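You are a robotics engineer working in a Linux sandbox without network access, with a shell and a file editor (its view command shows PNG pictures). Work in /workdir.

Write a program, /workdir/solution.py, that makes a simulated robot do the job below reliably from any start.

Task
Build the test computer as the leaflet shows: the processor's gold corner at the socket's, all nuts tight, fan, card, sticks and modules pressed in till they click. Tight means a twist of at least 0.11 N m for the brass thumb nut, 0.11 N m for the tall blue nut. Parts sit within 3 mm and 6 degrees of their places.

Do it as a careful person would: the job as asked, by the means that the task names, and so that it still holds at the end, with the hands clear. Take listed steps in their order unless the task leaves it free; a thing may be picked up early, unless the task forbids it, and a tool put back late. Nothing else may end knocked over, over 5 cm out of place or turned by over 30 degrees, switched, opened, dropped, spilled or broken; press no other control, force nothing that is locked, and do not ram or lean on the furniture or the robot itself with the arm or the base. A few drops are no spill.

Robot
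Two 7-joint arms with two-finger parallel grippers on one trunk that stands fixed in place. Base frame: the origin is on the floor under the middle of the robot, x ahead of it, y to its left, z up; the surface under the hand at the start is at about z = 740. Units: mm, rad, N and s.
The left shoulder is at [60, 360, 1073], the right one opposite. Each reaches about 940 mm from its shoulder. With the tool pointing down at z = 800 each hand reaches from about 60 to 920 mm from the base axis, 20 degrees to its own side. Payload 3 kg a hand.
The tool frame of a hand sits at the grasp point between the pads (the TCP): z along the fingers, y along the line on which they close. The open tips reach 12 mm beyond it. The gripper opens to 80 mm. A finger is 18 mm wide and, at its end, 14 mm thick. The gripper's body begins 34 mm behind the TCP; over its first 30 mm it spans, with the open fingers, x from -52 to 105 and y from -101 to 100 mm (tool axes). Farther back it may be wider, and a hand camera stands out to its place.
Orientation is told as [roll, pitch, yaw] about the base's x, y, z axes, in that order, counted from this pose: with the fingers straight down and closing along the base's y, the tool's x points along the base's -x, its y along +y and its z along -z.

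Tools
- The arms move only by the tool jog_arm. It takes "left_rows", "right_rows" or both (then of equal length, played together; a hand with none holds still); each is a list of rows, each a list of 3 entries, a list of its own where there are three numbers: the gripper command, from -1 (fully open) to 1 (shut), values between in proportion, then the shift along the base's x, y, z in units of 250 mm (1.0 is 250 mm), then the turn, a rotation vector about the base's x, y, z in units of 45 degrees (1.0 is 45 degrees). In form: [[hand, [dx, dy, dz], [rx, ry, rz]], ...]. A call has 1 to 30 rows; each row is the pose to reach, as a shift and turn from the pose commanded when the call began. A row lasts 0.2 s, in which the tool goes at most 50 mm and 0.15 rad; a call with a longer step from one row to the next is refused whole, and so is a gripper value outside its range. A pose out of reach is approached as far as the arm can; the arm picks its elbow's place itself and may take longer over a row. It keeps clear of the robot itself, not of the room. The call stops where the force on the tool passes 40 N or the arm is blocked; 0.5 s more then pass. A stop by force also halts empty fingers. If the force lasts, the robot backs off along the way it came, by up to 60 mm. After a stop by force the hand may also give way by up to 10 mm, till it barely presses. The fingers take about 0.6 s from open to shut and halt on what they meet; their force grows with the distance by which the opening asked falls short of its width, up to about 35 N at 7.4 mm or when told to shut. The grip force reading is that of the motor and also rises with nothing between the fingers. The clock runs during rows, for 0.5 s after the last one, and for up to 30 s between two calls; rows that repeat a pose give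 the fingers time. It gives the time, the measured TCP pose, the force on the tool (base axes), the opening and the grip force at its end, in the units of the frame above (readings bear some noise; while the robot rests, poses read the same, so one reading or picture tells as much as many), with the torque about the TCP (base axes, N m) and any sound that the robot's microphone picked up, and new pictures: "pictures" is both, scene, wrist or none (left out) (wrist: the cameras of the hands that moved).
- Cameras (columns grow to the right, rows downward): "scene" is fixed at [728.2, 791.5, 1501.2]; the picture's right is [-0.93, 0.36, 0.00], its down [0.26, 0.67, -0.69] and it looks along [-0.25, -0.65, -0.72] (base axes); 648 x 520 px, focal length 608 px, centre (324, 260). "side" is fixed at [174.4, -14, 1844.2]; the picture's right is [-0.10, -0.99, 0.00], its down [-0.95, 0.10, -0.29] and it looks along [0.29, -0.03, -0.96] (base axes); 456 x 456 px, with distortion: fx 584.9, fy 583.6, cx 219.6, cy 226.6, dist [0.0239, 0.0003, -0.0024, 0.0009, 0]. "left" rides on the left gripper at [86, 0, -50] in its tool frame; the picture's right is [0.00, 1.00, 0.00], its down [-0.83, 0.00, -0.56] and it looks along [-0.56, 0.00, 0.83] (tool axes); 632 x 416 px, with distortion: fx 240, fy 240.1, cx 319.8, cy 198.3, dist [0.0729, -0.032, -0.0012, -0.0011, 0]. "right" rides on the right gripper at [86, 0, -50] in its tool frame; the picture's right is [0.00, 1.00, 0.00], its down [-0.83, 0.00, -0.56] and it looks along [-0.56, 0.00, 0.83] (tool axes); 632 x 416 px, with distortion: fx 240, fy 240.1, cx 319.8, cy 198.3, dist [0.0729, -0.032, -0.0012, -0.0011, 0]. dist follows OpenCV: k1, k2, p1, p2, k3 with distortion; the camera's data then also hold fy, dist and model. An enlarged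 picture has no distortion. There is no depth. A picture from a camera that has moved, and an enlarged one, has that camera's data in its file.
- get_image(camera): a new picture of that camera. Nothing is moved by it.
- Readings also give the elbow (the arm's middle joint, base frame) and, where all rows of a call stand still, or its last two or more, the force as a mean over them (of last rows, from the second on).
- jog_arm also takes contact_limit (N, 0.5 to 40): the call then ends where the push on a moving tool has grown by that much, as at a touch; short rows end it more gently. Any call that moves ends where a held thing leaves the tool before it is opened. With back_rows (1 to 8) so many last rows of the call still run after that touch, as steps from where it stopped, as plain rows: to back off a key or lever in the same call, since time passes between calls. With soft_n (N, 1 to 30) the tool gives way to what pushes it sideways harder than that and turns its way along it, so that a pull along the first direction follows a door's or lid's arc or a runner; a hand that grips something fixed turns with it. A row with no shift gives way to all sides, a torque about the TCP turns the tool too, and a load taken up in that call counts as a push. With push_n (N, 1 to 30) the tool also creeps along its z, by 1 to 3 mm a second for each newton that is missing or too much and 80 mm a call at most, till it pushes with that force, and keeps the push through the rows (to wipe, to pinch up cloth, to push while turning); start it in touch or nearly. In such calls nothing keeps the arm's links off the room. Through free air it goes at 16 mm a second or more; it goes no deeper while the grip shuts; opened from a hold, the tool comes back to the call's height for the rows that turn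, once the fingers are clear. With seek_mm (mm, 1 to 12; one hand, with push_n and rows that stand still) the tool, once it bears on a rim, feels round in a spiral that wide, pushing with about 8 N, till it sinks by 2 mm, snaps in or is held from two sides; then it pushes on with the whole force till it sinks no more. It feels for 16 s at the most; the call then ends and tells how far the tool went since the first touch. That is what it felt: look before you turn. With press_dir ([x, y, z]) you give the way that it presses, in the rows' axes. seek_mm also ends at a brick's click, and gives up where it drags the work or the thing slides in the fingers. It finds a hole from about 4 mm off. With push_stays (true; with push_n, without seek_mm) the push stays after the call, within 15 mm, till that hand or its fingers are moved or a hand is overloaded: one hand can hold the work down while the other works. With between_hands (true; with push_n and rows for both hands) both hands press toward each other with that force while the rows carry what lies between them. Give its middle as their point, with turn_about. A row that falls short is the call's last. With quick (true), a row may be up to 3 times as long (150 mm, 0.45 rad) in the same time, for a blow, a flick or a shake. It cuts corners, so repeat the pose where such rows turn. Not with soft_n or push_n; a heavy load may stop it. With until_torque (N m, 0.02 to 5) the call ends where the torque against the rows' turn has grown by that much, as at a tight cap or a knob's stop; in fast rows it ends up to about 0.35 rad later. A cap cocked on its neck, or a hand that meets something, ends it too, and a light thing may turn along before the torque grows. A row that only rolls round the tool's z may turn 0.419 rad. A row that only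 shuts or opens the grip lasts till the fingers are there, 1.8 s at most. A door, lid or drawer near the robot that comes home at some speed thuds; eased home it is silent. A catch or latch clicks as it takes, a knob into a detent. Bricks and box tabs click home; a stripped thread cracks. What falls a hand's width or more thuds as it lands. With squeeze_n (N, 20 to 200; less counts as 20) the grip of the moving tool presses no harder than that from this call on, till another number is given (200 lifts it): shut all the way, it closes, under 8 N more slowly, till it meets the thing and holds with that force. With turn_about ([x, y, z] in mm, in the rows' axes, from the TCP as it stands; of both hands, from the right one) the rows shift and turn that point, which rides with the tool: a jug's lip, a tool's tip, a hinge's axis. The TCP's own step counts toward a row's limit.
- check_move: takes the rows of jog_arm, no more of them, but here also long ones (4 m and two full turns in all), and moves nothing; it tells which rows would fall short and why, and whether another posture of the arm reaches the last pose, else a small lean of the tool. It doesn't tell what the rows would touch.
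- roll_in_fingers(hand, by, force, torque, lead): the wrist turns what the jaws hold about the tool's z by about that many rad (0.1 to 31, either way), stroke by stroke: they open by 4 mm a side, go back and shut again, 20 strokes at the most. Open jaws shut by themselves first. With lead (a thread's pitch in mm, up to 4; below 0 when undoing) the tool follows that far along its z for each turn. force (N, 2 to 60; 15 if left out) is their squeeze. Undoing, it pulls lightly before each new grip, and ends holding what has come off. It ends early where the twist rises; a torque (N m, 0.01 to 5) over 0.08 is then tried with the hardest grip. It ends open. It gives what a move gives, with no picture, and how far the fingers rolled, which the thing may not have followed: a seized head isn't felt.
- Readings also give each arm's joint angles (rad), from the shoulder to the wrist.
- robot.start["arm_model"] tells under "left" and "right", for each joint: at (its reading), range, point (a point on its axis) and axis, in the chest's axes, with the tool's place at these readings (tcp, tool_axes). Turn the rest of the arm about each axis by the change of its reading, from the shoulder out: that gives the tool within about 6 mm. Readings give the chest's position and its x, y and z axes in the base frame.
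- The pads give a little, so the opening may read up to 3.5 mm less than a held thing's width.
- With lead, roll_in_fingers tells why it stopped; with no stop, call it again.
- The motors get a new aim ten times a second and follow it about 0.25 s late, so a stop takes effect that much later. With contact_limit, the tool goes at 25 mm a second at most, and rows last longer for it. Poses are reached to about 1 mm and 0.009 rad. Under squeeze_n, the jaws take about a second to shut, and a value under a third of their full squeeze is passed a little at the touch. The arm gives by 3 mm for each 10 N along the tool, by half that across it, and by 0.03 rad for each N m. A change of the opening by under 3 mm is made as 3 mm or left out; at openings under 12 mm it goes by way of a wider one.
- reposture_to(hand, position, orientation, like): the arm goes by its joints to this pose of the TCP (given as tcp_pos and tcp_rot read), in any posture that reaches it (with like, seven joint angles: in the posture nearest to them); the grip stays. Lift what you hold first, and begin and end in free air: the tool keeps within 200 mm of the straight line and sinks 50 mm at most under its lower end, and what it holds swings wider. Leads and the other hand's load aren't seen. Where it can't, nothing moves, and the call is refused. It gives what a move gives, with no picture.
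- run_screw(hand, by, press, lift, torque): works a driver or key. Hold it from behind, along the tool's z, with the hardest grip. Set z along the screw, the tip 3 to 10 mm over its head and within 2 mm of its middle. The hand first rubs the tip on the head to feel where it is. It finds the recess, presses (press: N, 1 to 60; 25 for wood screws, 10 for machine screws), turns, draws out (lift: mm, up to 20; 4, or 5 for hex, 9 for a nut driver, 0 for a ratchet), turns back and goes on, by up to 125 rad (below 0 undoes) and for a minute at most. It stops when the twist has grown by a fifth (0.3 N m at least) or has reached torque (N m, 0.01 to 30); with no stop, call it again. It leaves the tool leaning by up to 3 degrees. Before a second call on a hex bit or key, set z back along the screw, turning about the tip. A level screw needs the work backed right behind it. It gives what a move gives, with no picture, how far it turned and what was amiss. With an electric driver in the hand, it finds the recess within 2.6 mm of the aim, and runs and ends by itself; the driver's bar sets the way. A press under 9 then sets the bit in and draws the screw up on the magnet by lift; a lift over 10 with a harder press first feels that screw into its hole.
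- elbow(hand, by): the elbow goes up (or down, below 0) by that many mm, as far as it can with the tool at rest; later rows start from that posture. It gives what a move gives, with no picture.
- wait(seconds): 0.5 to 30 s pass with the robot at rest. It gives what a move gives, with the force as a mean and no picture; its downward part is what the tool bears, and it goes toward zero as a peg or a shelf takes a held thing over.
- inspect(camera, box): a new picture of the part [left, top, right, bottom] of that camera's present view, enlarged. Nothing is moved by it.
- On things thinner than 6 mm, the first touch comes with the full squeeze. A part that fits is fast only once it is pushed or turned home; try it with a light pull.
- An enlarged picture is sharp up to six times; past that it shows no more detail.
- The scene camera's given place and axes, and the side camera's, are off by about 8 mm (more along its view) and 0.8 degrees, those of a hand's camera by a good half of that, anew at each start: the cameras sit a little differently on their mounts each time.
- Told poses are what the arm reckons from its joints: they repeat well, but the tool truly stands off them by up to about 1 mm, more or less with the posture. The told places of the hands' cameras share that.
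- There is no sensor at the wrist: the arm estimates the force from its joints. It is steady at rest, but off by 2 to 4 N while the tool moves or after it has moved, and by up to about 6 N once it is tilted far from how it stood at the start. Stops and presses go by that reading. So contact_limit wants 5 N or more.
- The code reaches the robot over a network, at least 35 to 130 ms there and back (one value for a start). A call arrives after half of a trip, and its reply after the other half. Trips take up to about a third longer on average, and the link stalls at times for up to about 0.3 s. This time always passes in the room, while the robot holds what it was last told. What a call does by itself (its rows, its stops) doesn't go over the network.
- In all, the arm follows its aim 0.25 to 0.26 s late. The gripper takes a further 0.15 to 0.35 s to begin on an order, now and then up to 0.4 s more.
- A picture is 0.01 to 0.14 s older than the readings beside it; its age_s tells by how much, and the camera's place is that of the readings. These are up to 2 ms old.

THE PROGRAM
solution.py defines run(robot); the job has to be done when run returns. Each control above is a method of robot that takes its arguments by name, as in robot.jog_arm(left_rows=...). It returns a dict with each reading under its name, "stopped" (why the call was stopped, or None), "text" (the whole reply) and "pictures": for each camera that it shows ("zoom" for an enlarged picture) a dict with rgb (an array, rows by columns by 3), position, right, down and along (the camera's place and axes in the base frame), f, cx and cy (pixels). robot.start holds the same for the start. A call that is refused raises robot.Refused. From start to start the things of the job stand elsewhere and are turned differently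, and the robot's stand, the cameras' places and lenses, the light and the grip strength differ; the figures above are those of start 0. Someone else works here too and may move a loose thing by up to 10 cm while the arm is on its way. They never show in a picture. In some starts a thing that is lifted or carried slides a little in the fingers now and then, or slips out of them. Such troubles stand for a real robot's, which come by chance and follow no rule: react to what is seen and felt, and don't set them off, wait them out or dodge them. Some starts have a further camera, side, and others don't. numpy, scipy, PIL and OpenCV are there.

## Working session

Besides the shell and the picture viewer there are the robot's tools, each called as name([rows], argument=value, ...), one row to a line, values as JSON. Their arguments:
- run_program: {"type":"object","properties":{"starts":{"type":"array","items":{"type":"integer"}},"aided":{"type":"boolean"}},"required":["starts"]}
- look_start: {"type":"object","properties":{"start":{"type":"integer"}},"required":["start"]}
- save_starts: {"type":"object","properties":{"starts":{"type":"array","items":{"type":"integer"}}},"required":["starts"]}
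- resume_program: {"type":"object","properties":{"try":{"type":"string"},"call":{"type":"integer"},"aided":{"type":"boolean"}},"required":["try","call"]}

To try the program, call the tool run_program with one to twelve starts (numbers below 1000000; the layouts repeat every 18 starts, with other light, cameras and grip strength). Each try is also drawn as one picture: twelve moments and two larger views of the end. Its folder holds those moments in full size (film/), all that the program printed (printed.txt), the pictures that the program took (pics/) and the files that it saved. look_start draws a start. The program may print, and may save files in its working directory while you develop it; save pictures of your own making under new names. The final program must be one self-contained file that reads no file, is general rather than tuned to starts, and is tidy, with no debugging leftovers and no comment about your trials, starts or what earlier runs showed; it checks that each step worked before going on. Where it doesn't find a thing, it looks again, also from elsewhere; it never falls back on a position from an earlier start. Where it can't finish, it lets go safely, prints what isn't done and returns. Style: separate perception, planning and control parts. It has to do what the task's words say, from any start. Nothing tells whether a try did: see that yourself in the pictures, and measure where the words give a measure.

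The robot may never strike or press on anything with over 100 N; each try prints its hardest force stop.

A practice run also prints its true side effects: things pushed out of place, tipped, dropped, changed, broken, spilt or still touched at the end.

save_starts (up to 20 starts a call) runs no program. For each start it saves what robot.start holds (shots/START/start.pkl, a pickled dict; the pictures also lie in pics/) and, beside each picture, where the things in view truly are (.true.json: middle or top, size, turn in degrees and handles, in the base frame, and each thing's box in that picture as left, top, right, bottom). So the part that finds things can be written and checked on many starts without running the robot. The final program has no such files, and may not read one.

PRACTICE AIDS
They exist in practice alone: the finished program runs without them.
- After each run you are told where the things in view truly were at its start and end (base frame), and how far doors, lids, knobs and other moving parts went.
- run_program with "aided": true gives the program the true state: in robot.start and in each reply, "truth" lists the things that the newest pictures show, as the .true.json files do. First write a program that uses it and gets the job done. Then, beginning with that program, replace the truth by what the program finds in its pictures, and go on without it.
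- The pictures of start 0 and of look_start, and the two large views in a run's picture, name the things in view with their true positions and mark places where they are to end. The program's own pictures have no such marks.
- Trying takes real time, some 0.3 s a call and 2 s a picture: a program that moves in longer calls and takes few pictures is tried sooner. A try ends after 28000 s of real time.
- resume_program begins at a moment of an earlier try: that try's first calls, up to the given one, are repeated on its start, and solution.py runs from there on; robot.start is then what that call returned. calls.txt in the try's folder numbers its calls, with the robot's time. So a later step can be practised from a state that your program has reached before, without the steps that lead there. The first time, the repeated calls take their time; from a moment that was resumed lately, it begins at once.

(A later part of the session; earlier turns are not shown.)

```bash
cd /workdir && cat dev/hook.py; sed -n 1,160p src/50_hand.py; sed -n 1,104p src/60_job.py
```

```text
# ---- development hooks (not part of the final program) ----
import pickle as _pk, os as _os, time as _time, sys as _sys, json as _json
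np.set_printoptions(precision=2,suppress=True,linewidth=200)
cv2.setNumThreads(1)
_LOG=open('log.txt','a',buffering=1); _N=[0,0]; _os.makedirs('views',exist_ok=True); _T0=_time.time()
def dbg(*a): print(' '.join(' '.join(map(str,(f'[{_N[1]}]',*a))).split()),file=_LOG)
def six(T): return np.r_[T[:3,3],Rotation.from_matrix(T[:3,:3]).as_rotvec(degrees=True)]
def tl(T): return f'({T[0,3]:.0f},{T[1,3]:.0f},{T[2,3]:.0f} y{heading(T[:3,1])-90:.0f} p{np.degrees(np.arcsin(np.clip(T[2,0],-1,1))):.0f})'
_call=Link.call; _S=['left']; _G={}
def _logged(self,control,**kw):
    try: r=_call(self,control,**kw)
    except Trouble as e: dbg('REFUSED',e); raise
    _N[1]+=1; _G['link']=self
    if control not in('inspect','wait'):
        side=kw.get('hand') or ('left' if 'left_rows' in kw else 'right' if 'right_rows' in kw else _S[0]); _S[0]=side
        o={k:v for k,v in kw.items() if not k.endswith('rows') and k not in('pictures','hand','press_dir')}
        rows=kw.get(side+'_rows')
        extra=[l for l in r['text'].split('\n') if l.strip() and 'joints allow' not in l and not l.startswith(('time_s','left_','right_','chest','truth'))]
        if side+'_tcp_pos' in r:
            x=' | '.join(extra)
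            for u,w in(('the force on the tool changed by as much as was asked','TOUCH'),("; the commanded pose now lies on the row's line, as far along as the tool got",''),('; the commanded pose is now the measured one',''),(' (left hand)',''),(' (right hand)',''),('stopped in ',''),('tool went since the first touch','went'),('it sank and bears again, or is held from two sides','SANK/HELD')): x=x.replace(u,w)
            f=lambda v,n=1:' '.join(f'{t:.{n}f}' for t in v)
            print(f'[{_N[1]}]',side[0],'' if rows else control,f'{len(rows)}r g{40*(1-rows[-1][0]):.0f}' if rows else '',' '.join(f'{k[:7]}={v}' for k,v in o.items()),'>',f(r[side+'_tcp_pos']),'|',f(np.degrees(r[side+'_tcp_rot'])),'| F',f(r[side+'_ft_force'],0),'T',f(r[side+'_wrist_torque'],2),'w',r[side+'_grip_width'],'E',f(r[side+'_elbow'][1:],0),x[:400],file=_LOG)
    return r
Link.call=_logged
_snap=Hand.snap
def _kept(self,points=None):
    p=_snap(self,points); _N[0]+=1
    f=_sys._getframe(2); tag=f.f_code.co_name
    if tag.startswith('<') or tag=='view': tag=f.f_back.f_code.co_name
    d={k:p[k] for k in('f','cx','cy','position','right','down','along')}
    sc=_G.get('scene')
    d.update(png=cv2.imencode('.jpg',p['rgb'],[1,97,cv2.IMWRITE_JPEG_SAMPLING_FACTOR,cv2.IMWRITE_JPEG_SAMPLING_FACTOR_444])[1],cam=self.side,pose=self.pose,mount=self.mount,balance=self.balance,w=self.width,tag=tag,call=_N[1],truth=self.link.readings.get('truth'),state=sc and _state(sc))
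    _pk.dump(d,open(f'views/{_N[0]:03d}.pkl','wb'))
    return p
Hand.snap=_kept
_PL=[FRAME_PLACE]+[p for ps in STEPS for p in ps]
def _state(sc): return dict(tray=sc.tray,leaflet=_G['leaflet'],seen=np.packbits(sc.seen),flags=[(t.doubtful,t.askew) for t in sc.things],upset=[k.name for k in sc.upset],things=[(t.kind.name,t.pose,_PL.index(t.place) if t.place else None,t.done) for t in sc.things])
def _restore(d):
    sc=Scene(d['tray'],d.get('leaflet',d['tray']@BEHIND_FRAME)); sc.seen=np.unpackbits(d['seen'])[:len(sc.seen)]>0
    for n,pose,pl,done in d['things']:
        t=Thing(next(k for k in KINDS if k.name==n),pose); t.place=None if pl is None else _PL[pl]; t.done=done; sc.things.append(t)
    for t,f in zip(sc.things,d.get('flags',[])): t.doubtful,t.askew=f
    sc.upset={k for k in KINDS if k.name in d.get('upset',[])}
    return sc
def _wrap(owner,name,after,before=None):
    get=(lambda:owner[name]) if isinstance(owner,dict) else (lambda:getattr(owner,name)); f=get()
    def g(*a,**k):
        b=before(*a,**k) if before else None
        r=f(*a,**k); after(r,b,*a,**k); return r
    owner.__setitem__(name,g) if isinstance(owner,dict) else setattr(owner,name,g)
_g=globals(); _nop=lambda *a,**k:None
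_wrap(Scene,'__init__',lambda r,b,s,tray,lf:(_G.update(scene=s,leaflet=lf),dbg('tray',six(tray),'leaflet',six(inverse(tray@BEHIND_FRAME)@lf))))
_wrap(Hand,'calibrate',lambda r,b,h:dbg('calib',h.side,round(r,2),six(inverse(CAMERA_MOUNT)@h.mount),h.balance))
_wrap(_g,'identify',lambda r,b,v,kind,*a:dbg('id',f'v{_N[0]}',kind.name,round(r[0],2),r[1][:3,3].round(1),'yaw',round(heading(r[1][:3,1])-90),'tilt',round(angle_between(r[1][:3,2],UP))))
_wrap(_g,'judge',lambda r,b,*a:_G.update(merit=r[0]))
_wrap(_g,'fit_shape',lambda r,b,*a,**k:_G.update(score=r[1]))
_wrap(_g,'find_again',lambda r,b,h,sc,t:dbg('again',f'v{_N[0]}',t.kind.name,r,round(_G['merit'],2),'d',(t.pose-b)[:3,3].round(1),turn_between(b,t.pose).round(1)),lambda h,sc,t:t.pose)
_wrap(_g,'measure_build',lambda r,b,h,sc,*a:dbg('build',f'v{_N[0]}',r,round(_G['score'],2),six(sc.base.pose),'d',(sc.base.pose-b)[:2,3]),lambda h,sc,*a:sc.base.pose)
_wrap(_g,'measure_seated',lambda r,b,h,sc,t,*a:dbg('seated',f'v{_N[0]}',t.kind.name,round(r[0],2),six(inverse(min(alike(t.kind,sc.pose_of(t.place)),key=lambda p:length(turn_between(p,r[1]))))@r[1]).round(1)))
_wrap(Sighting,'__init__',lambda r,b,s,h,k,g,*a:dbg('sight',f'v{_N[0]}',k.name,round(s.score,2),six(s.pose@inverse(g)).round(1)))
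_wrap(Load,'update',lambda r,b,s,*a:r>0.01 and dbg('slid',round(r,1)))
_wrap(Handling,'height',lambda r,b,s,load,goal:dbg('height',load.thing.kind.name,round(r,1),'xy',((load.hand.pose@load.pose)-goal)[:2,3].round(1)))
_wrap(_g,'identify_askew',lambda r,b,v,kind,*a:dbg('askew',f'v{_N[0]}',kind.name,round(r[0],2),six(r[1]).round(1)))
_wrap(_g,'resolve',lambda r,b,v,sc,t:dbg('resolve',t.kind.name,r,'ASKEW' if t.askew else 'flat',t.middle.round(1),'tilt',round(angle_between(t.pose[:3,2],UP)),'true',[(q['centre'],q['tilt']) for q in _G['link'].readings.get('truth') or [] if length(q['centre']-t.middle)<20]))
_wrap(Turning,'slips',lambda r,b,*a:dbg('proof',r))
_wrap(_g,'find_build',lambda r,b,h,sc:dbg('find_build',r,six(sc.base.pose)))
_wrap(Setting,'sweep',lambda r,b,*a:dbg('sweep',round(r.cost,1),r.side,r.hold and r.hold.tool[2,3],r.first and round(r.first),r.last and round(r.last)))
def _tr(s,t): dbg('TRANSFER DRAG ASIDE',t.thing.kind.name,t.pick.side,round(t.cost,1),tl(t.pick.tool),'->',tl(t.put.tool)) if t.hold is None else dbg('TRANSFER',t.thing.kind.name,t.pick.side,round(t.cost,1),tl(t.pick.tool),'->',tl(t.put.tool),'PLACE' if t.place else 'ASIDE','ROUGH'*t.hold.pinch.rough,'HANDOVER'*bool(t.handover),t.hold.tool[:3,3].round(1))
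_wrap(Handling,'carry_out',_nop,_tr)
def _adv(job,places):
    dbg('==',places[0].kind.name,len(places),f"sim {job.handling.link.readings['time_s']:.0f} real {_time.time()-_T0:.0f} cpu {_time.process_time():.0f}")
    _pk.dump(dict(scene=_state(job.scene),hands={s:(h.mount,h.balance,h.opening,h.aim) for s,h in job.hands.items()},busy=job.planner.busy_side,leads=[(l.kind.name,l.spot,l.count) for l in job.scene.leads],
      start={k:v for k,v in job.handling.link.robot.start.items() if k in('arm_model','chest position')},lens={s:h.lens for s,h in job.hands.items()} if not _os.path.exists('states') else None),
      open((_os.makedirs('states',exist_ok=True) or 'states')+f'/{_N[1]:04d}.pkl','wb'))
_wrap(Job,'advance',_nop,_adv)
_wrap(Job,'recover',_nop,lambda j,t:dbg('TROUBLE',t))
_CFG=_json.load(open('/workdir/dev/cfg.json')); _run=run
def run(robot):
    if not _CFG.get('try'):
        if _CFG.get('stop'): STEPS[_CFG['stop']-1:]=[]
        _run(robot)
        if 'scene' in _G: _pk.dump(_state(_G['scene']),open('end.pkl','wb'))
        dbg('END',f"sim {_G['link'].readings['time_s']:.0f} real {_time.time()-_T0:.0f} cpu {_time.process_time():.0f}"); return
    import glob
    folder=glob.glob(f"/workdir/runs/{_CFG['try']}")[0]; files=sorted(glob.glob(folder+'/states/*.pkl'))
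    first=_pk.load(open(files[0],'rb')); d=_pk.load(open(f"{folder}/states/{_CFG['call']:04d}.pkl",'rb'))
    robot.start={**first['start'],**robot.start,'pictures':first['lens']}
    link=Link(robot); hands={s:Hand(link,s) for s in('left','right')}
    for s,h in hands.items(): h.mount,h.balance,h.opening,h.aim=d['hands'][s]
    job=Job(link,hands,_restore(d['scene'])); job.planner.busy_side=d['busy']; job.scene.leads=[Lead(next(k for k in KINDS if k.name==n),p,c) for n,p,c in d.get('leads',[])]
    if _CFG.get('stop'): STEPS[_CFG['stop']-1:]=[]
    try:
        for places in STEPS: job.take_step(places)
    except Trouble as e: print('Stopped',e)
    job.finish()
# ---------------------------------------------------------------------------
# Control: one hand and its camera
# ---------------------------------------------------------------------------

# How far the arm gives under a downward push, in mm for each N, and the share of that by which it skids outward.
GIVE, SKID = 0.5, 0.18


class Link:
    """The connection to the robot, with its newest readings and a count of the clicks it has heard."""

    def __init__(self, robot):
        self.robot = robot
        self.readings = dict(robot.start)
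        self.clicks = 0

    def call(self, control, **arguments):
        try:
            reply = getattr(self.robot, control)(**arguments)
        except self.robot.Refused as refusal:
            raise Trouble(f'{control} was refused: {refusal}') from refusal
        self.readings.update(reply)
        sounds = [line for line in reply['text'].split('\n') if 'heard' in line]
        self.clicks += any('snap' in sound or 'click' in sound for sound in sounds)
        return reply


class Hand:
    """Moves one hand, works its fingers and takes its pictures."""

    def __init__(self, link, side):
        self.link, self.side = link, side
        self.arm = Arm(link.robot.start, side)
        self.opening = OPEN
        self.aim = self.pose
        self.swaying = False
        self.mount = CAMERA_MOUNT
        self.balance = np.ones(3)
        self.lens = link.robot.start['pictures'].get(side) or link.call('get_image', camera=side)['pictures'][side]

    def reading(self, name):
        return np.array(self.link.readings[f'{self.side}_{name}'], float)

    @property
    def pose(self):
        pose = shift(*self.reading('tcp_pos'))
        pose[:3, :3] = Rotation.from_euler('xyz', self.reading('tcp_rot')).as_matrix()
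        return pose @ DOWNWARD

    @property
    def position(self):
        return self.reading('tcp_pos')

    @property
    def width(self):
        return float(self.reading('grip_width'))

    @property
    def joints(self):
        return self.reading('joint angles')

    def jog(self, poses, openings=None, trim=0.0, **options):
        """Pass through these poses in one call, and keep track of what the arm now aims at.

        trim is the share of the miss at the end that later moves make up for.
        """
        openings = openings or [self.opening] * len(poses)
        self.opening, self.swaying = openings[-1], True
        rows = [[float(1 - opening / 40), ((pose[:3, 3] - self.aim[:3, 3]) / 250).tolist(),
                 (turn_between(self.aim, pose) / 45).tolist()] for pose, opening in zip(poses, openings)]
        reply = self.link.call('jog_arm', **{f'{self.side}_rows': rows}, pictures='none', **options)
        wanted, miss = poses[-1], self.position - poses[-1][:3, 3]
        yielded = reply['stopped'] or {'push_n', 'soft_n'} & set(options)
        if yielded or (trim and length(miss) > 3):
            self.aim = self.pose
        else:
            self.aim = placed(turn(*trim * turn_between(wanted, self.pose)) @ wanted, wanted[:3, 3] + trim * miss)
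        return reply

    def go(self, *targets, step=40.0, **options):
        """Move straight from one target to the next; gives the last reply."""
        stops = [self.aim, *targets]
        poses = [pose for start, end in zip(stops, stops[1:]) for pose in self.arm.way(start, end, step)]
        while True:
            reply = self.jog(poses[:28], trim=0.25, **options)
            if reply['stopped'] or len(poses) <= 28:
                return reply
            poses = self.arm.way(self.aim, poses[28], step) + poses[29:]

    def push_way(self, force):
        """The way to aim a push that is to act straight down."""
        return unit(-UP - SKID * (force > 15) * unit((self.position - self.arm.points[0]) * (1, 1, 0)))

    def seek(self, force):
        """Feel round for a hole under what the hand holds, and push it in."""
        self.jog([self.aim] * 2, push_n=force, seek_mm=3, press_dir=self.push_way(force).tolist())

    def press(self, force):
        """Bear down on what the tool touches, and ease off again."""
        start, way = self.aim, self.push_way(force)
        if not self.jog([start] * 8, push_n=force, press_dir=way.tolist())['stopped']:
            depth = start[2, 3] - self.position[2] + GIVE * self.reading('ft_force')[2]
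            self.aim = shift(*depth * way) @ start
        self.go(*[shift(z=6) @ start] * 2, step=8)
        self.aim = self.pose

    def give_in(self, unstrained):
        """Follow a sideways pull that has drawn the tool off this position; gives the shift."""
        drawn = shift(*(self.position - unstrained)[:2])
        if length(drawn[:2, 3]) > 1:
            self.go(drawn @ self.aim)
        return drawn

    def take_posture(self, pose, joints):
        """Go to a pose by the joints, if the robot finds a way; else the arm stays as it is."""
        angles = Rotation.from_matrix((pose @ DOWNWARD)[:3, :3]).as_euler('xyz')
        with contextlib.suppress(Trouble):
            self.link.call('reposture_to', hand=self.side, position=pose[:3, 3].tolist(), orientation=angles.tolist(),
                           like=np.asarray(joints).tolist())
            self.aim, self.swaying = self.pose, True

    def set_fingers(self, opening, **options):
        self.opening = float(np.clip(opening, 0, OPEN))
        return self.jog([self.aim] * 3, **options)

    def settle(self):
        if self.swaying:
            self.link.call('wait', seconds=0.6)
            self.swaying = False

    def snap(self, points=None):
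        """A picture enlarged about these points, or else the camera's whole view."""
        self.settle()
        rows, columns = self.lens['rgb'].shape[:2]
        frame = np.array([0, 0, columns, rows])
        if points is not None:
            pixels = View(self.lens, self.pose @ self.mount).project(points)
            low, high = np.clip(pixels.min(0), 0, frame[2:]), np.clip(pixels.max(0), 0, frame[2:])
            half = frame[2:] / 2 * np.clip(((high - low) / frame[2:]).max(), 1 / 6, 1)
            middle = np.clip((low + high) / 2, half, frame[2:] - half)
            frame = np.r_[middle - half, middle + half]
        reply = self.link.call('inspect', camera=self.side, box=[int(round(value)) for value in frame])
        return reply['pictures']['zoom']

    def view(self, points=None, load=None):
        """A view in the base frame; load is what the hand holds, as solids and their pose in the tool."""
        self.settle()
        blockers = [(finger_solids(self.width) + HAND_BODY[:1], self.pose)]
        if load:
            blockers.append((load[0], self.pose @ load[1]))
        return View(self.snap(points), self.pose @ self.mount, self.balance, blockers)

    def calibrate(self):
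        """Find where the camera sits on the hand, from pictures of the fingers."""
        sights = []
        for opening, sides in ((14, (0,)), (OPEN, (-1, 1))):
            self.set_fingers(opening)
            self.settle()
            for side in sides:
                middle = np.array([0, side * (self.width / 2 + 10), -4])
# ---------------------------------------------------------------------------
# The job
# ---------------------------------------------------------------------------

# Where the cameras look when they search the bench, about the tray's middle.
SEARCH_TARGETS = [(-40, -60), (-40, 200), (-60, 430), (-60, 680), (130, 690)]
# For one search after another: the hand's yaw, a sideways shift of the targets and the camera's distance.
SEARCH_STYLES = [(0, 0, 350), (-60, 60, 290), (60, -60, 290), (0, 110, 250)]
TRAY_OUTLOOKS = [tool_pose((540, -300, 1060), 0, 22), tool_pose((600, -220, 1080), 0, 15),
                 tool_pose((500, -380, 1040), 30, 22)]
MOST_TROUBLES, MOST_MOVES = 12, 50


def calibrate(hand):
    """Calibrate a hand's camera, against one background after another till that succeeds."""
    for x in (560, 470, 520):
        hand.go(tool_pose((x, 300 * hand.arm.sign, 970), 0, 15))
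        if hand.calibrate() > FOUND:
            return
    raise Trouble(f'the {hand.side} camera does not make out the fingers')


def get_ready(hands):
    """Calibrate both cameras and find the tray and the leaflet; gives the scene."""
    for hand in hands.values():
        calibrate(hand)
    hand = hands['right']
    for outlook in TRAY_OUTLOOKS:
        hand.go(outlook)
        tray = find_tray(hand.view(), hand.view)
        if tray is not None:
            return Scene(tray, measure_leaflet(hand, tray))
    raise Trouble('the parts tray is not to be seen')


class Job:
    """Takes the leaflet's steps in their order."""

    def __init__(self, link, hands, scene):
        self.scene, self.hands = scene, hands
        self.handling = Handling(link, hands, scene)
        self.planner = self.handling.planner
        self.search_styles = itertools.cycle(SEARCH_STYLES)
        self.under_board = False

    def open_places(self, places):
        return [place for place in places if not (self.scene.at(place) and self.scene.at(place).done)]

    def build(self):
        self.search()
        if not (self.scene.of(FRAME) or self.search(FRAME) or self.search(FRAME)):
            raise Trouble('the frame is not to be seen')
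        for places in STEPS:
            self.take_step(places)

    def take_step(self, places):
        troubles, unmended = 0, None
        for _ in range(MOST_MOVES):
            try:
                trouble, unmended = unmended, None
                if trouble:
                    self.recover(trouble)
                if not self.open_places(places):
                    return
                self.advance(self.open_places(places))
            except Trouble as trouble:
                troubles, unmended = troubles + 1, trouble
                print(f'Trouble: {trouble}.')
                if troubles >= MOST_TROUBLES:
                    break
        raise Trouble(f'the {places[0].kind.name} does not get to its place')

    def advance(self, places):
        """Do the next thing that these places need."""
        kind = places[0].kind
        seated = next(filter(None, map(self.scene.at, places)), None)
        doubtful = next((thing for thing in self.scene.loose(kind) if thing.doubtful and kind is not BOARD), None)
        if self.scene.leads:
            self.follow(self.scene.leads.pop())
        elif seated:
            self.handling.make_fast(seated)
        elif doubtful:
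            self.settle_doubt(doubtful, places)
        elif self.scene.loose(kind):
            self.handling.carry_out(self.next_transfer(places))
        else:
            self.find(kind)

    def settle_doubt(self, thing, places):
        """Examine a part; it may turn out to be gone, or to sit in one of these places."""
        if self.handling.examine(thing):
            thing.place = next((place for place in places if self.scene.sits(place, thing.pose)), None)
        else:
            self.scene.things.remove(thing)

    def next_transfer(self, places):
        transfer = next((transfer for transfer in self.planner.transfers(places) if transfer.thing), None)
        if transfer is None:
            self.planner.shunned.clear()
            for thing in self.scene.loose(places[0].kind):
                self.scene.lose(thing)
            raise Trouble(f'no {places[0].kind.name} can be brought to its place')
        return transfer
```

```bash
cd /workdir && sed -n 1,140p src/36_scene.py; sed -n 1,116p src/54_handling.py; sed -n 176,356p src/54_handling.py
```

```text
# ---------------------------------------------------------------------------
# Perception: what is where
# ---------------------------------------------------------------------------

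# A spot to look at, as long as fewer parts of a kind are known than the count.
Lead = namedtuple('Lead', 'kind spot count')


class Thing:
    """One part. Once it is on the build it has a place, and once it is fast there it is done.

    A doubtful part may lean on something; looked at from several sides, it may turn out to be askew.
    """

    def __init__(self, kind, pose, doubtful=False):
        self.kind, self.pose, self.doubtful, self.askew = kind, pose, doubtful, False
        self.place, self.done, self.misfits = None, False, 0

    @property
    def middle(self):
        return carry(self.pose, self.kind.middle)

    @property
    def fallen(self):
        return self.askew or self.pose[2, 2] < 0.9


def unblocked(view):
    """The pixels that the view's own hand and its load leave free."""
    return ~cover(view, [solid for solids, pose in view.blockers for solid in moved(solids, pose)], 2)


class Scene:
    """The bench with its fixtures, the parts on it and which of its spots have been seen."""

    def __init__(self, tray, leaflet):
        self.tray, self.leaflet = tray, LEAFLET.moved(leaflet)
        self.print_on_leaflet = LEAFLET.moved(leaflet @ ABOVE_MARGIN)
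        self.things = []
        self.leads, self.glimpses, self.upset = [], [], set()
        self.supports = moved([*TRAY.solids, PEDESTAL, *BOARD_REST], tray)
        self.screens = [self.leaflet] + moved(HOLDERS, tray)
        self.fixtures = self.supports + self.screens + moved(NEXT_BENCH, tray)
        self.corner = tray @ shift(BENCH_X[1], BENCH_Y[0])
        self.top = box(BENCH_X, BENCH_Y, (0, 40)).moved(tray)
        self.ground = box(BENCH_X + np.array([8, -8]), BENCH_Y + np.array([8, -8]), (0, 1)).moved(tray)
        spots = carry(tray, [(x, y, 8) for x in np.arange(BENCH_X[0] + 10, BENCH_X[1], 15)
                             for y in np.arange(BENCH_Y[0] + 10, BENCH_Y[1], 15)])
        self.spots = spots[self.leaflet.distance(spots) > 10]
        self.seen = np.zeros(len(self.spots), bool)

    def of(self, kind):
        return [thing for thing in self.things if thing.kind is kind]

    def loose(self, kind=None):
        return [thing for thing in self.things if thing.place is None and kind in (None, thing.kind)]

    def expect(self, kind, spot):
        """Note that one more part of a kind should lie about this spot."""
        self.leads.append(Lead(kind, spot, len(self.of(kind)) + 1))

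    def lose(self, thing):
        self.things.remove(thing)
        self.upset.add(thing.kind)
        self.expect(thing.kind, thing.middle)

    def at(self, place):
        return next((thing for thing in self.things if thing.place is place), None)

    @property
    def base(self):
        """The part that the others are put on: the frame, and later the mainboard."""
        return self.at(BOARD_PLACE) or self.at(FRAME_PLACE)

    def pose_of(self, place):
        return self.base.pose @ inverse(self.base.place.pose) @ place.pose

    def places_near(self, thing):
        """The empty places of a part's kind that lie about where the part is."""
        return [place for places in STEPS for place in places if place.kind is thing.kind and not self.at(place)
                and length(self.pose_of(place)[:2, 3] - thing.middle[:2]) < thing.kind.radius]

    def sits(self, place, pose):
        """Whether a part in this pose is on its stud or in its slot."""
        off = inverse(self.pose_of(place)) @ pose
        skew = min(abs(wrap(heading(off[:, 0]) - yaw)) for yaw in place.kind.turns)
        return (length(off[:2, 3]) < 2.5 and -5 < off[2, 3] < (place.entry if place.fixing else 2.5)
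                and angle_between(off[:3, 2], UP) < 5 and (skew < 5 or place.kind.round))

    def on_build(self, thing):
        """Whether a part lies over the ground plan of the build."""
        return BOARD.bodies[0].distance(carry(inverse(self.base.pose), thing.middle) * (1, 1, 0)) < 0

    def move_build(self, base_pose):
        change = base_pose @ inverse(self.base.pose)
        for thing in self.things:
            if thing.place is not None:
                thing.pose = change @ thing.pose

    def blockers(self, but=()):
        """What can hide something, as a View takes it."""
        return [(thing.kind.bodies, thing.pose) for thing in self.things if thing not in but] + [
            (self.screens, np.eye(4))]

    def support(self, place, kind):
        """The height on which a part of this kind would rest at a place."""
        if kind in (BOARD, FRAME):
            return TABLE + 10 * (kind is BOARD)
        solids = self.supports + [BOARD.bodies[0].moved(board.pose) for board in self.of(BOARD) if board.place]
        return max([TABLE] + [solid.corners[:, 2].max() for solid in solids
                              if solid.distance(np.r_[place[:2], solid.middle[2]]) < 0])

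    def settled(self, kind, pose):
        """The nearest pose in which a part rests flat on what is under it."""
        def tilt(rest):
            return abs(rest[2, 2] - pose[2, 2]) if kind.round else -rest[2, :3] @ pose[2, :3]

        rest = min(kind.rests + [kind.resting(turn(y=180))] * (kind in SQUAT), key=tilt)
        axis = int(np.argmin(np.abs(rest[2, :3]) + (0.3, 0.3, 0)))
        level = turn(z=heading(pose[:, axis]) - heading(rest[:, axis])) @ rest
        middle = carry(pose, kind.middle)
        return shift(*(middle - carry(level, kind.middle))[:2], self.support(middle, kind)) @ level

    def propped(self, kind, pose):
        """Whether a pose has a part lie partly inside a fixture, so that in truth it must lean on that."""
        skin = carry(pose, kind.skin)
        held = kind is BOARD or (kind in KEYED and pose[2, 2] > 0.9)
        return not held and any(solid.distance(skin).min() < -1.5 for solid in self.supports + self.screens)

    def covered(self, board_pose, margin=1):
        """The spots not yet seen where the mainboard may hide a part."""
        local = carry(inverse(board_pose), self.spots) * (1, 1, 0)
        beside = BOARD_REST[0].moved(self.tray).distance(self.spots - 6 * UP) > 4
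        return self.spots[~self.seen & beside & (BOARD.bodies[0].distance(local) < margin)]

    def traces(self, view, kind):
        """The spots where a kind was just glimpsed, or where a view shows its colours on no known part."""
        free = unblocked(view) & cover(view, [self.ground])
        pixels = [pixel for tint in kind.tints
                  for pixel, _ in blobs(view, kind, [tint], self.unexplained(view, [tint]) & free)]
# ---------------------------------------------------------------------------
# Control: moving, taking and fitting parts
# ---------------------------------------------------------------------------

REST_POSES = {'left': tool_pose((620, 480, 1040)), 'right': tool_pose((620, -360, 1040))}
TOUCH_N, FEEL_N, PRESS_N = 6, 8, 30
THREAD_PITCH = 0.8
# What shows that a nut is tight: the mm by which it pries the pads apart, and the N m with which it resists.
PRYING, FIRM_TWIST = 0.45, 0.25


class Handling:
    """What the hands can do with the parts."""

    def __init__(self, link, hands, scene):
        self.link, self.hands, self.scene = link, hands, scene
        self.planner = Planner(scene, {side: hand.arm for side, hand in hands.items()})

    # Moving and looking

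    def travel(self, hand, target, load=None, opening=None):
        """Go to a pose over all that stands in the way; the other hand makes room first."""
        for other in self.hands.values():
            if other is not hand and length(other.position - REST_POSES[other.side][:3, 3]) > 20:
                self.follow_route(other, REST_POSES[other.side])
        self.planner.busy_side = hand.side
        self.follow_route(hand, target, load, opening)

    def follow_route(self, hand, target, load=None, opening=None):
        points = [body_skin()[::3], finger_skin(OPEN, 40.0, 0.0)[::3]]
        if load:
            points.append(carry(load.pose, load.thing.kind.skin))
        passage = self.planner.setting(load and load.thing).passage(
            hand.side, hand.joints, hand.aim, target, np.vstack(points), bool(load))
        rise, *stops = passage.stops[1:]
        if opening is not None:
            if length((rise - hand.aim)[:2, 3]) < 1 and length(turn_between(rise, hand.aim)) < 1:
                self.move(hand, rise)
            hand.opening = opening
        self.move(hand, rise, *stops, load=load)
        if passage.onward:
            hand.take_posture(passage.onward[0], passage.posture)
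            self.move(hand, *passage.onward, load=load)

    def move(self, hand, *targets, load=None, **options):
        """A move through free air, which has to arrive."""
        stopped = hand.go(*targets, **options)['stopped']
        if not stopped and 3 < length(hand.position - targets[-1][:3, 3]) < 20 and length(hand.reading('ft_force')) < 8:
            stopped = hand.go(targets[-1], **options)['stopped']
        if load:
            load.check()
        if length(hand.position - targets[-1][:3, 3]) > 4 or length(turn_between(hand.pose, targets[-1])) > 3:
            raise Trouble(f'the {hand.side} hand did not arrive: {stopped or "out of reach"}')

    def look_at(self, target, distance, **wishes):
        """Bring a camera to bear on a point; gives its hand."""
        stance = self.planner.setting().vantage(np.asarray(target, float), distance, **wishes)
        if stance.side is None:
            raise Trouble('no camera gets to see that place')
        self.travel(self.hands[stance.side], stance.tool, opening=OPEN)
        return self.hands[stance.side]

    def look_around(self, hand):
        view = hand.view()
        self.scene.take_in(view, hand.view)
        return view

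    def examine(self, thing):
        """Look at a doubtful part from three sides; False if it is not there."""
        kind, spot, views = thing.kind, thing.middle, []
        for yaw in (-75, 0, 75):
            hand = self.look_at(spot, 170 + kind.radius, yaw=yaw, pitch=6)
            view = hand.view(spot + (kind.radius + 25) * STAR)
            views.append(view.behind(self.scene.blockers([thing])))
        return resolve(views, self.scene, thing)

    def check_build(self, hand, place=None, load=None):
        if not measure_build(hand, self.scene, place, load):
            raise BuildMoved('the build is not where it was')

    # Taking and putting

    def carry_out(self, transfer):
        hand = self.hands[transfer.pick.side]
        if transfer.hold is None:
            return self.drag(hand, transfer)
        if transfer.place is BOARD_PLACE:
            self.travel(hand, shift(-60, 0, 120) @ transfer.put.tool, opening=OPEN)
            self.check_build(hand)
        load = self.pick(hand, transfer)
        places = self.scene.places_near(load.thing)
        if places and not self.comes_free(load):
            return self.seat(self.straighten, load, places[0], load.origin)
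        try:
            self.move(hand, backed(hand.aim, 16), load=load, step=5)
            if transfer.handover:
                load = self.hand_over(load, self.hands[transfer.put.side], transfer.handover)
            if transfer.place:
                self.seat(self.insert, load, transfer.place, transfer.put.part)
            else:
                self.set_down(load, transfer.put.part)
        except Trouble:
            self.planner.shunned += [transfer.pick, transfer.put]
            self.put_back(load)
            raise

    def drag(self, hand, transfer):
        """Draw a part along under the tips of the shut fingers."""
        start, end = transfer.pick.tool, transfer.put.tool
        self.planner.shunned.append(transfer.pick)
        self.travel(hand, shift(z=20) @ start, opening=0.0)
        self.scene.lose(transfer.thing)
        hand.go(shift(z=-3) @ start, step=3, contact_limit=TOUCH_N)
        hand.go(at_height(end, hand.aim[2, 3]), step=3, push_n=TOUCH_N)
        self.withdraw(hand)

            raise
        giver.go(giving @ shift(z=-70), aside(giver, giving), step=25)
        taker.go(aside(taker, taking))
        return Load(taker, load.thing, hold, taker.pose @ grasp)

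    def lower(self, load, goal, entry, enough=0.0):
        """Bring a part down toward its goal till it touches; gives how far above that it is.

        The fingers keep off the work, if the part gets low enough without that.
        """
        hand, tool = load.hand, goal @ inverse(load.pose)
        start = shift(z=entry + 6) @ tool
        sinking = self.planner.setting(load.thing).relief.sinking(start, load.hold.fingers)
        if sinking < -1:
            raise Trouble(f'there is no room to put the {load.thing.kind.name}')
        self.move(hand, start, start, load=load, step=20)
        sinking += -1.0 if entry + 7 - sinking < enough else 1.5
        hand.go(shift(z=-np.clip(sinking, 0, entry + 8.5)) @ start, step=3, contact_limit=TOUCH_N)
        return self.height(load, goal)

    def height(self, load, goal):
        load.check()
        return (load.hand.pose @ load.pose)[2, 3] - goal[2, 3]

    def let_go(self, load):
        hand = load.hand
        hand.set_fingers(load.hold.release)
        if hand.width > load.hold.release + 1:
            hand.set_fingers(hand.width + 8)
        self.withdraw(hand)

    def withdraw(self, hand):
        """Up from the work, to where the camera sees it well."""
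        work = hand.aim
        self.move(hand, *[backed(work, 28)] * 2, lookout(work), step=14)

    def set_down(self, load, goal):
        """Put a part on the bench, or back into its holder."""
        hand, thing, rough = load.hand, load.thing, load.hold.pinch.rough
        slotted = thing.kind in KEYED and goal[2, 2] > 0.9
        entry = 16 if rough or slotted else 4
        self.travel(hand, shift(z=entry + 25) @ goal @ inverse(load.pose), load)
        if not rough:
            load.update()
        if self.lower(load, goal, entry) > 5 and slotted:
            hand.seek(FEEL_N)
        if self.height(load, goal) > 6 and not rough:
            raise Trouble(f'the {thing.kind.name} met something on its way down')
        thing.pose = at_height(hand.pose @ load.pose, goal[2, 3])
        self.let_go(load)
        if rough or not find_again(hand, self.scene, thing):
            self.scene.lose(thing)

    def put_back(self, load):
        """After a trouble: return the part to where it came from or to a free spot, or else forget where it is."""
        hand, thing = load.hand, load.thing
        if load.held and load.origin[2, 3] < TABLE + 100:
            with contextlib.suppress(Trouble):
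                self.set_down(load, load.origin)
        if load.held:
            spare = self.planner.setting(thing).laying(thing, hand.side, load.hold)
            with contextlib.suppress(Trouble):
                if spare.side:
                    self.set_down(load, spare.part)
        if load.held:
            hand.go(at_height(hand.aim, TABLE), step=4, contact_limit=TOUCH_N)
        if hand.opening == 0:
            thing.pose = hand.pose @ load.pose
            hand.set_fingers(load.hold.release)
            self.scene.lose(thing)

    def seat(self, bring_in, load, place, planned):
        """Get a part onto its stud or into its slot and let go; it may also have clicked or slipped into it."""
        hand, thing, clicks = load.hand, load.thing, self.link.clicks
        spin = inverse(self.planner.goal(place)) @ planned
        spin = turn(z=min(thing.kind.turns, key=lambda yaw: abs(wrap(yaw - heading(spin[:, 0])))))
        try:
            bring_in(load, place, spin)
        except Trouble:
            off = (hand.pose @ load.pose - self.scene.pose_of(place))[:3, 3]
            if length(off[:2]) > 15 or (load.held and self.link.clicks == clicks):
                raise
        thing.pose = self.scene.pose_of(place) @ spin
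        thing.place, thing.done = place, place.fixing == 'press' and self.link.clicks > clicks
        self.let_go(load)
        self.check_seated(hand, thing)

    def insert(self, load, place, spin):
        """Lower a part till it is on its stud or in its slot, and press it if it is held over its middle."""
        hand, clicks = load.hand, self.link.clicks
        presses = place.fixing == 'press' and length(load.hold.pinch.spot[:2]) < 5

        def hover():
            return shift(z=place.entry + 32) @ self.scene.pose_of(place) @ spin @ inverse(load.pose)

        self.travel(hand, hover(), load)
        for _ in range(3):
            for _ in range(3):
                if load.update() < 3:
                    break
                self.move(hand, hover(), load=load)
            if place is not BOARD_PLACE:
                self.check_build(hand, place, load)
            goal = self.scene.pose_of(place) @ spin
            height = self.lower(load, goal, place.entry, place.inside - 7)
            if self.link.clicks == clicks and (presses or height > place.inside):
                hand.seek(PRESS_N if presses else FEEL_N)
                height = self.height(load, goal)
            inside = -2.5 < height <= place.inside and length((hand.pose @ load.pose - goal)[:2, 3]) < 7
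            if inside or self.link.clicks > clicks or not self.comes_free(load):
                return
            self.move(hand, at_height(hand.aim, hover()[2, 3] - 20), hover(), load=load, step=10)
        raise Misfit(load.thing, 'does not go in')

    def comes_free(self, load):
        """Lift a part off the build; if it takes the build along, it goes back down."""
        hand, start = load.hand, load.hand.aim
        hand.go(shift(z=9) @ start, step=3)
        free = hand.position[2] > start[2, 3] + 6.5 or hand.reading('ft_force')[2] > -4
        if not free:
            hand.go(start, step=3)
        return free

    def straighten(self, load, place, spin):
        """Set a part upright that is stuck askew in its place, and press it if it has to click."""
        hand, clicks, goal = load.hand, self.link.clicks, self.scene.pose_of(place) @ spin
        if place.fixing == 'press' and length((load.origin - goal)[:2, 3]) < 4 and load.origin[2, 2] > 0.96:
            upright = placed(aligning(load.origin[:3, 2], UP) @ load.origin, goal[:3, 3])
            hand.go(upright @ inverse(load.pose), step=1.5)
            if self.link.clicks == clicks:
                hand.seek(PRESS_N)

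    def check_seated(self, hand, thing):
        """Look whether a part that was just let go is in its place; if not, it counts as lost."""
        place = thing.place
        for second_look in (False, True):
            if second_look:
                self.check_build(hand, place)
            merit, pose = measure_seated(hand, self.scene, thing, place.entry + 4)
            if thing.done or (merit > STILL_THERE and self.scene.sits(place, pose)):
                thing.done = thing.done or not place.fixing
                level = self.scene.pose_of(place)[2, 3]
                thing.pose = at_height(pose, level) if thing.done and place is not BOARD_PLACE else pose
                return
        self.scene.lose(thing)
        raise Trouble(f'the {thing.kind.name} is not in its place')

    # Making fast

    def make_fast(self, thing):
        if thing.place.fixing == 'screw':
            self.screw_home(thing)
        elif thing.place.fixing == 'press':
            self.press_home(thing)
        else:
            self.check_seated(self.look_at(thing.middle, 170 + thing.kind.radius), thing)

    def press_home(self, thing):
        """Press a part that stands in its slot with shut fingers, till it clicks."""
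        stance, clicks = self.planner.setting(thing).crowning(thing), self.link.clicks
        if stance.side is None:
            raise Trouble(f'no hand gets to press the {thing.kind.name}')
        hand, before = self.hands[stance.side], self.scene.base.pose
        self.planner.shunned.append(stance)
        self.travel(hand, shift(z=45) @ stance.tool, opening=0.0)
        self.check_build(hand, thing.place)
        tool = self.scene.base.pose @ inverse(before) @ stance.tool
        self.move(hand, *[shift(z=thing.place.entry + 6) @ tool] * 2, step=20)
        for _ in range(2):
            if self.link.clicks == clicks:
                hand.go(shift(z=-3) @ tool, step=3, contact_limit=TOUCH_N)
                if hand.position[2] > tool[2, 3] - 1.5:
                    hand.press(PRESS_N)
        thing.done = self.link.clicks > clicks
        hand.opening = 40.0
        self.withdraw(hand)
        self.check_seated(hand, thing)
        if not thing.done:
            raise Misfit(thing, 'did not click')

    def screw_home(self, nut):
```

```bash
cd /workdir && cat dev/m.py; ls runs/042_start252/pics | sed -n '1,6p'; ls runs/042_start252/pics | wc -l; awk '$4=="inspect"{n++; if($1>300 && $1<670) printf "%s:%d ", $1, n}' runs/042_start252/calls.txt
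```

```text
import sys,glob,cv2,numpy as np
run,a,b=sys.argv[1],int(sys.argv[2]),int(sys.argv[3]); cols=int(sys.argv[4]) if len(sys.argv)>4 else 7
F=sorted(glob.glob(f'/workdir/runs/{run}/pics/*.png')+glob.glob(f'/workdir/runs/{run}/pics/*.jpg'))[a:b]
w=1500//cols; h=w*416//632; ims=[]
for i,f in enumerate(F):
    im=cv2.resize(cv2.imread(f),(w,h),interpolation=cv2.INTER_AREA); cv2.putText(im,f'{a+i} '+f.split('/')[-1][:4],(2,12),0,0.42,(0,255,255),1); ims.append(im)
while len(ims)%cols: ims.append(ims[0]*0)
cv2.imwrite('/workdir/v/a.png',np.vstack([np.hstack(ims[i:i+cols]) for i in range(0,len(ims),cols)]))
000_left.json
000_left.png
000_right.json
000_right.png
000_scene.json
000_scene.png
572
308:101 309:102 310:103 313:104 318:105 322:106 323:107 324:108 330:109 333:110 334:111 335:112 378:113 379:114 380:115 411:116 412:117 413:118 417:119 418:120 419:121 452:122 453:123 454:124 458:125 459:126 460:127 492:128 493:129 494:130 498:131 499:132 500:133 530:134 531:135 532:136 535:137 540:138 547:139 548:140 549:141 552:142 555:143 559:144 563:145 568:146 577:147 578:148 579:149 582:150 585:151 589:152 595:153 604:154 605:155 606:156 610:157 613:158 617:159 621:160 626:161 630:162 636:163 639:164 644:165 648:166 649:167 650:168 657:169 661:170 662:171 663:172 
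```

```bash
cd /workdir && ls runs/042_start252/pics/*.png | head -5; python3 dev/m.py 042_start252 108 150 7
```

```text
runs/042_start252/pics/000_left.png
runs/042_start252/pics/000_right.png
runs/042_start252/pics/000_scene.png
runs/042_start252/pics/000_side.png
runs/042_start252/pics/004_zoom.png
```

View /workdir/v/a.png

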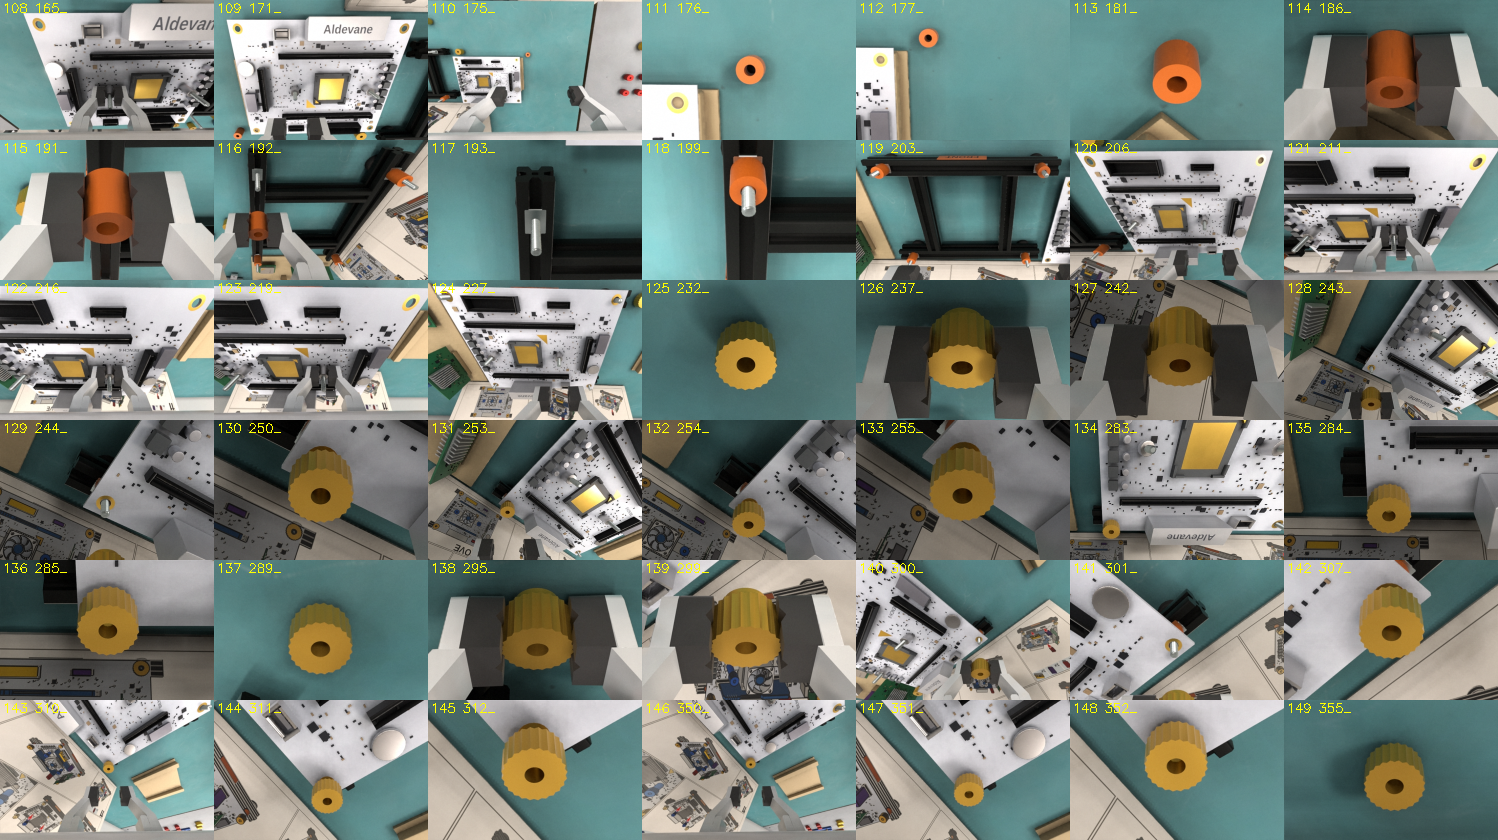

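```bash
cd /workdir && wc -l runs/042_start252/calls.txt; grep -c inspect runs/042_start252/calls.txt; sed -n '225,260p' runs/042_start252/calls.txt | tr '\n' ';'; tail -3 runs/042_start252/calls.txt; python3 dev/m.py 042_start252 149 212 7
```

```text
1095 runs/042_start252/calls.txt
282
225 310.3 s jog_arm;226 312.1 s jog_arm;227 313.4 s jog_arm;228 323.2 s jog_arm;229 333.2 s jog_arm;230 343.5 s jog_arm;231 353.3 s jog_arm;232 363.2 s jog_arm;233 373.4 s jog_arm;234 383.6 s jog_arm;235 393.7 s jog_arm;236 404.0 s jog_arm;237 414.0 s jog_arm;238 414.7 s jog_arm;239 415.5 s jog_arm;240 416.3 s jog_arm;241 417.1 s jog_arm;242 417.9 s jog_arm;243 419.3 s jog_arm;244 421.0 s jog_arm;245 422.2 s wait;246 422.2 s inspect;247 422.4 s inspect;248 422.5 s inspect;249 427.4 s jog_arm;250 431.2 s jog_arm;251 432.3 s wait;252 432.4 s inspect;253 433.6 s jog_arm;254 435.8 s jog_arm;255 437.3 s jog_arm;256 438.5 s wait;257 438.6 s inspect;258 440.0 s jog_arm;259 442.2 s jog_arm;260 443.3 s wait;1093 2621.1 s inspect
1094 2622.0 s jog_arm
1095 2624.8 s jog_arm
```

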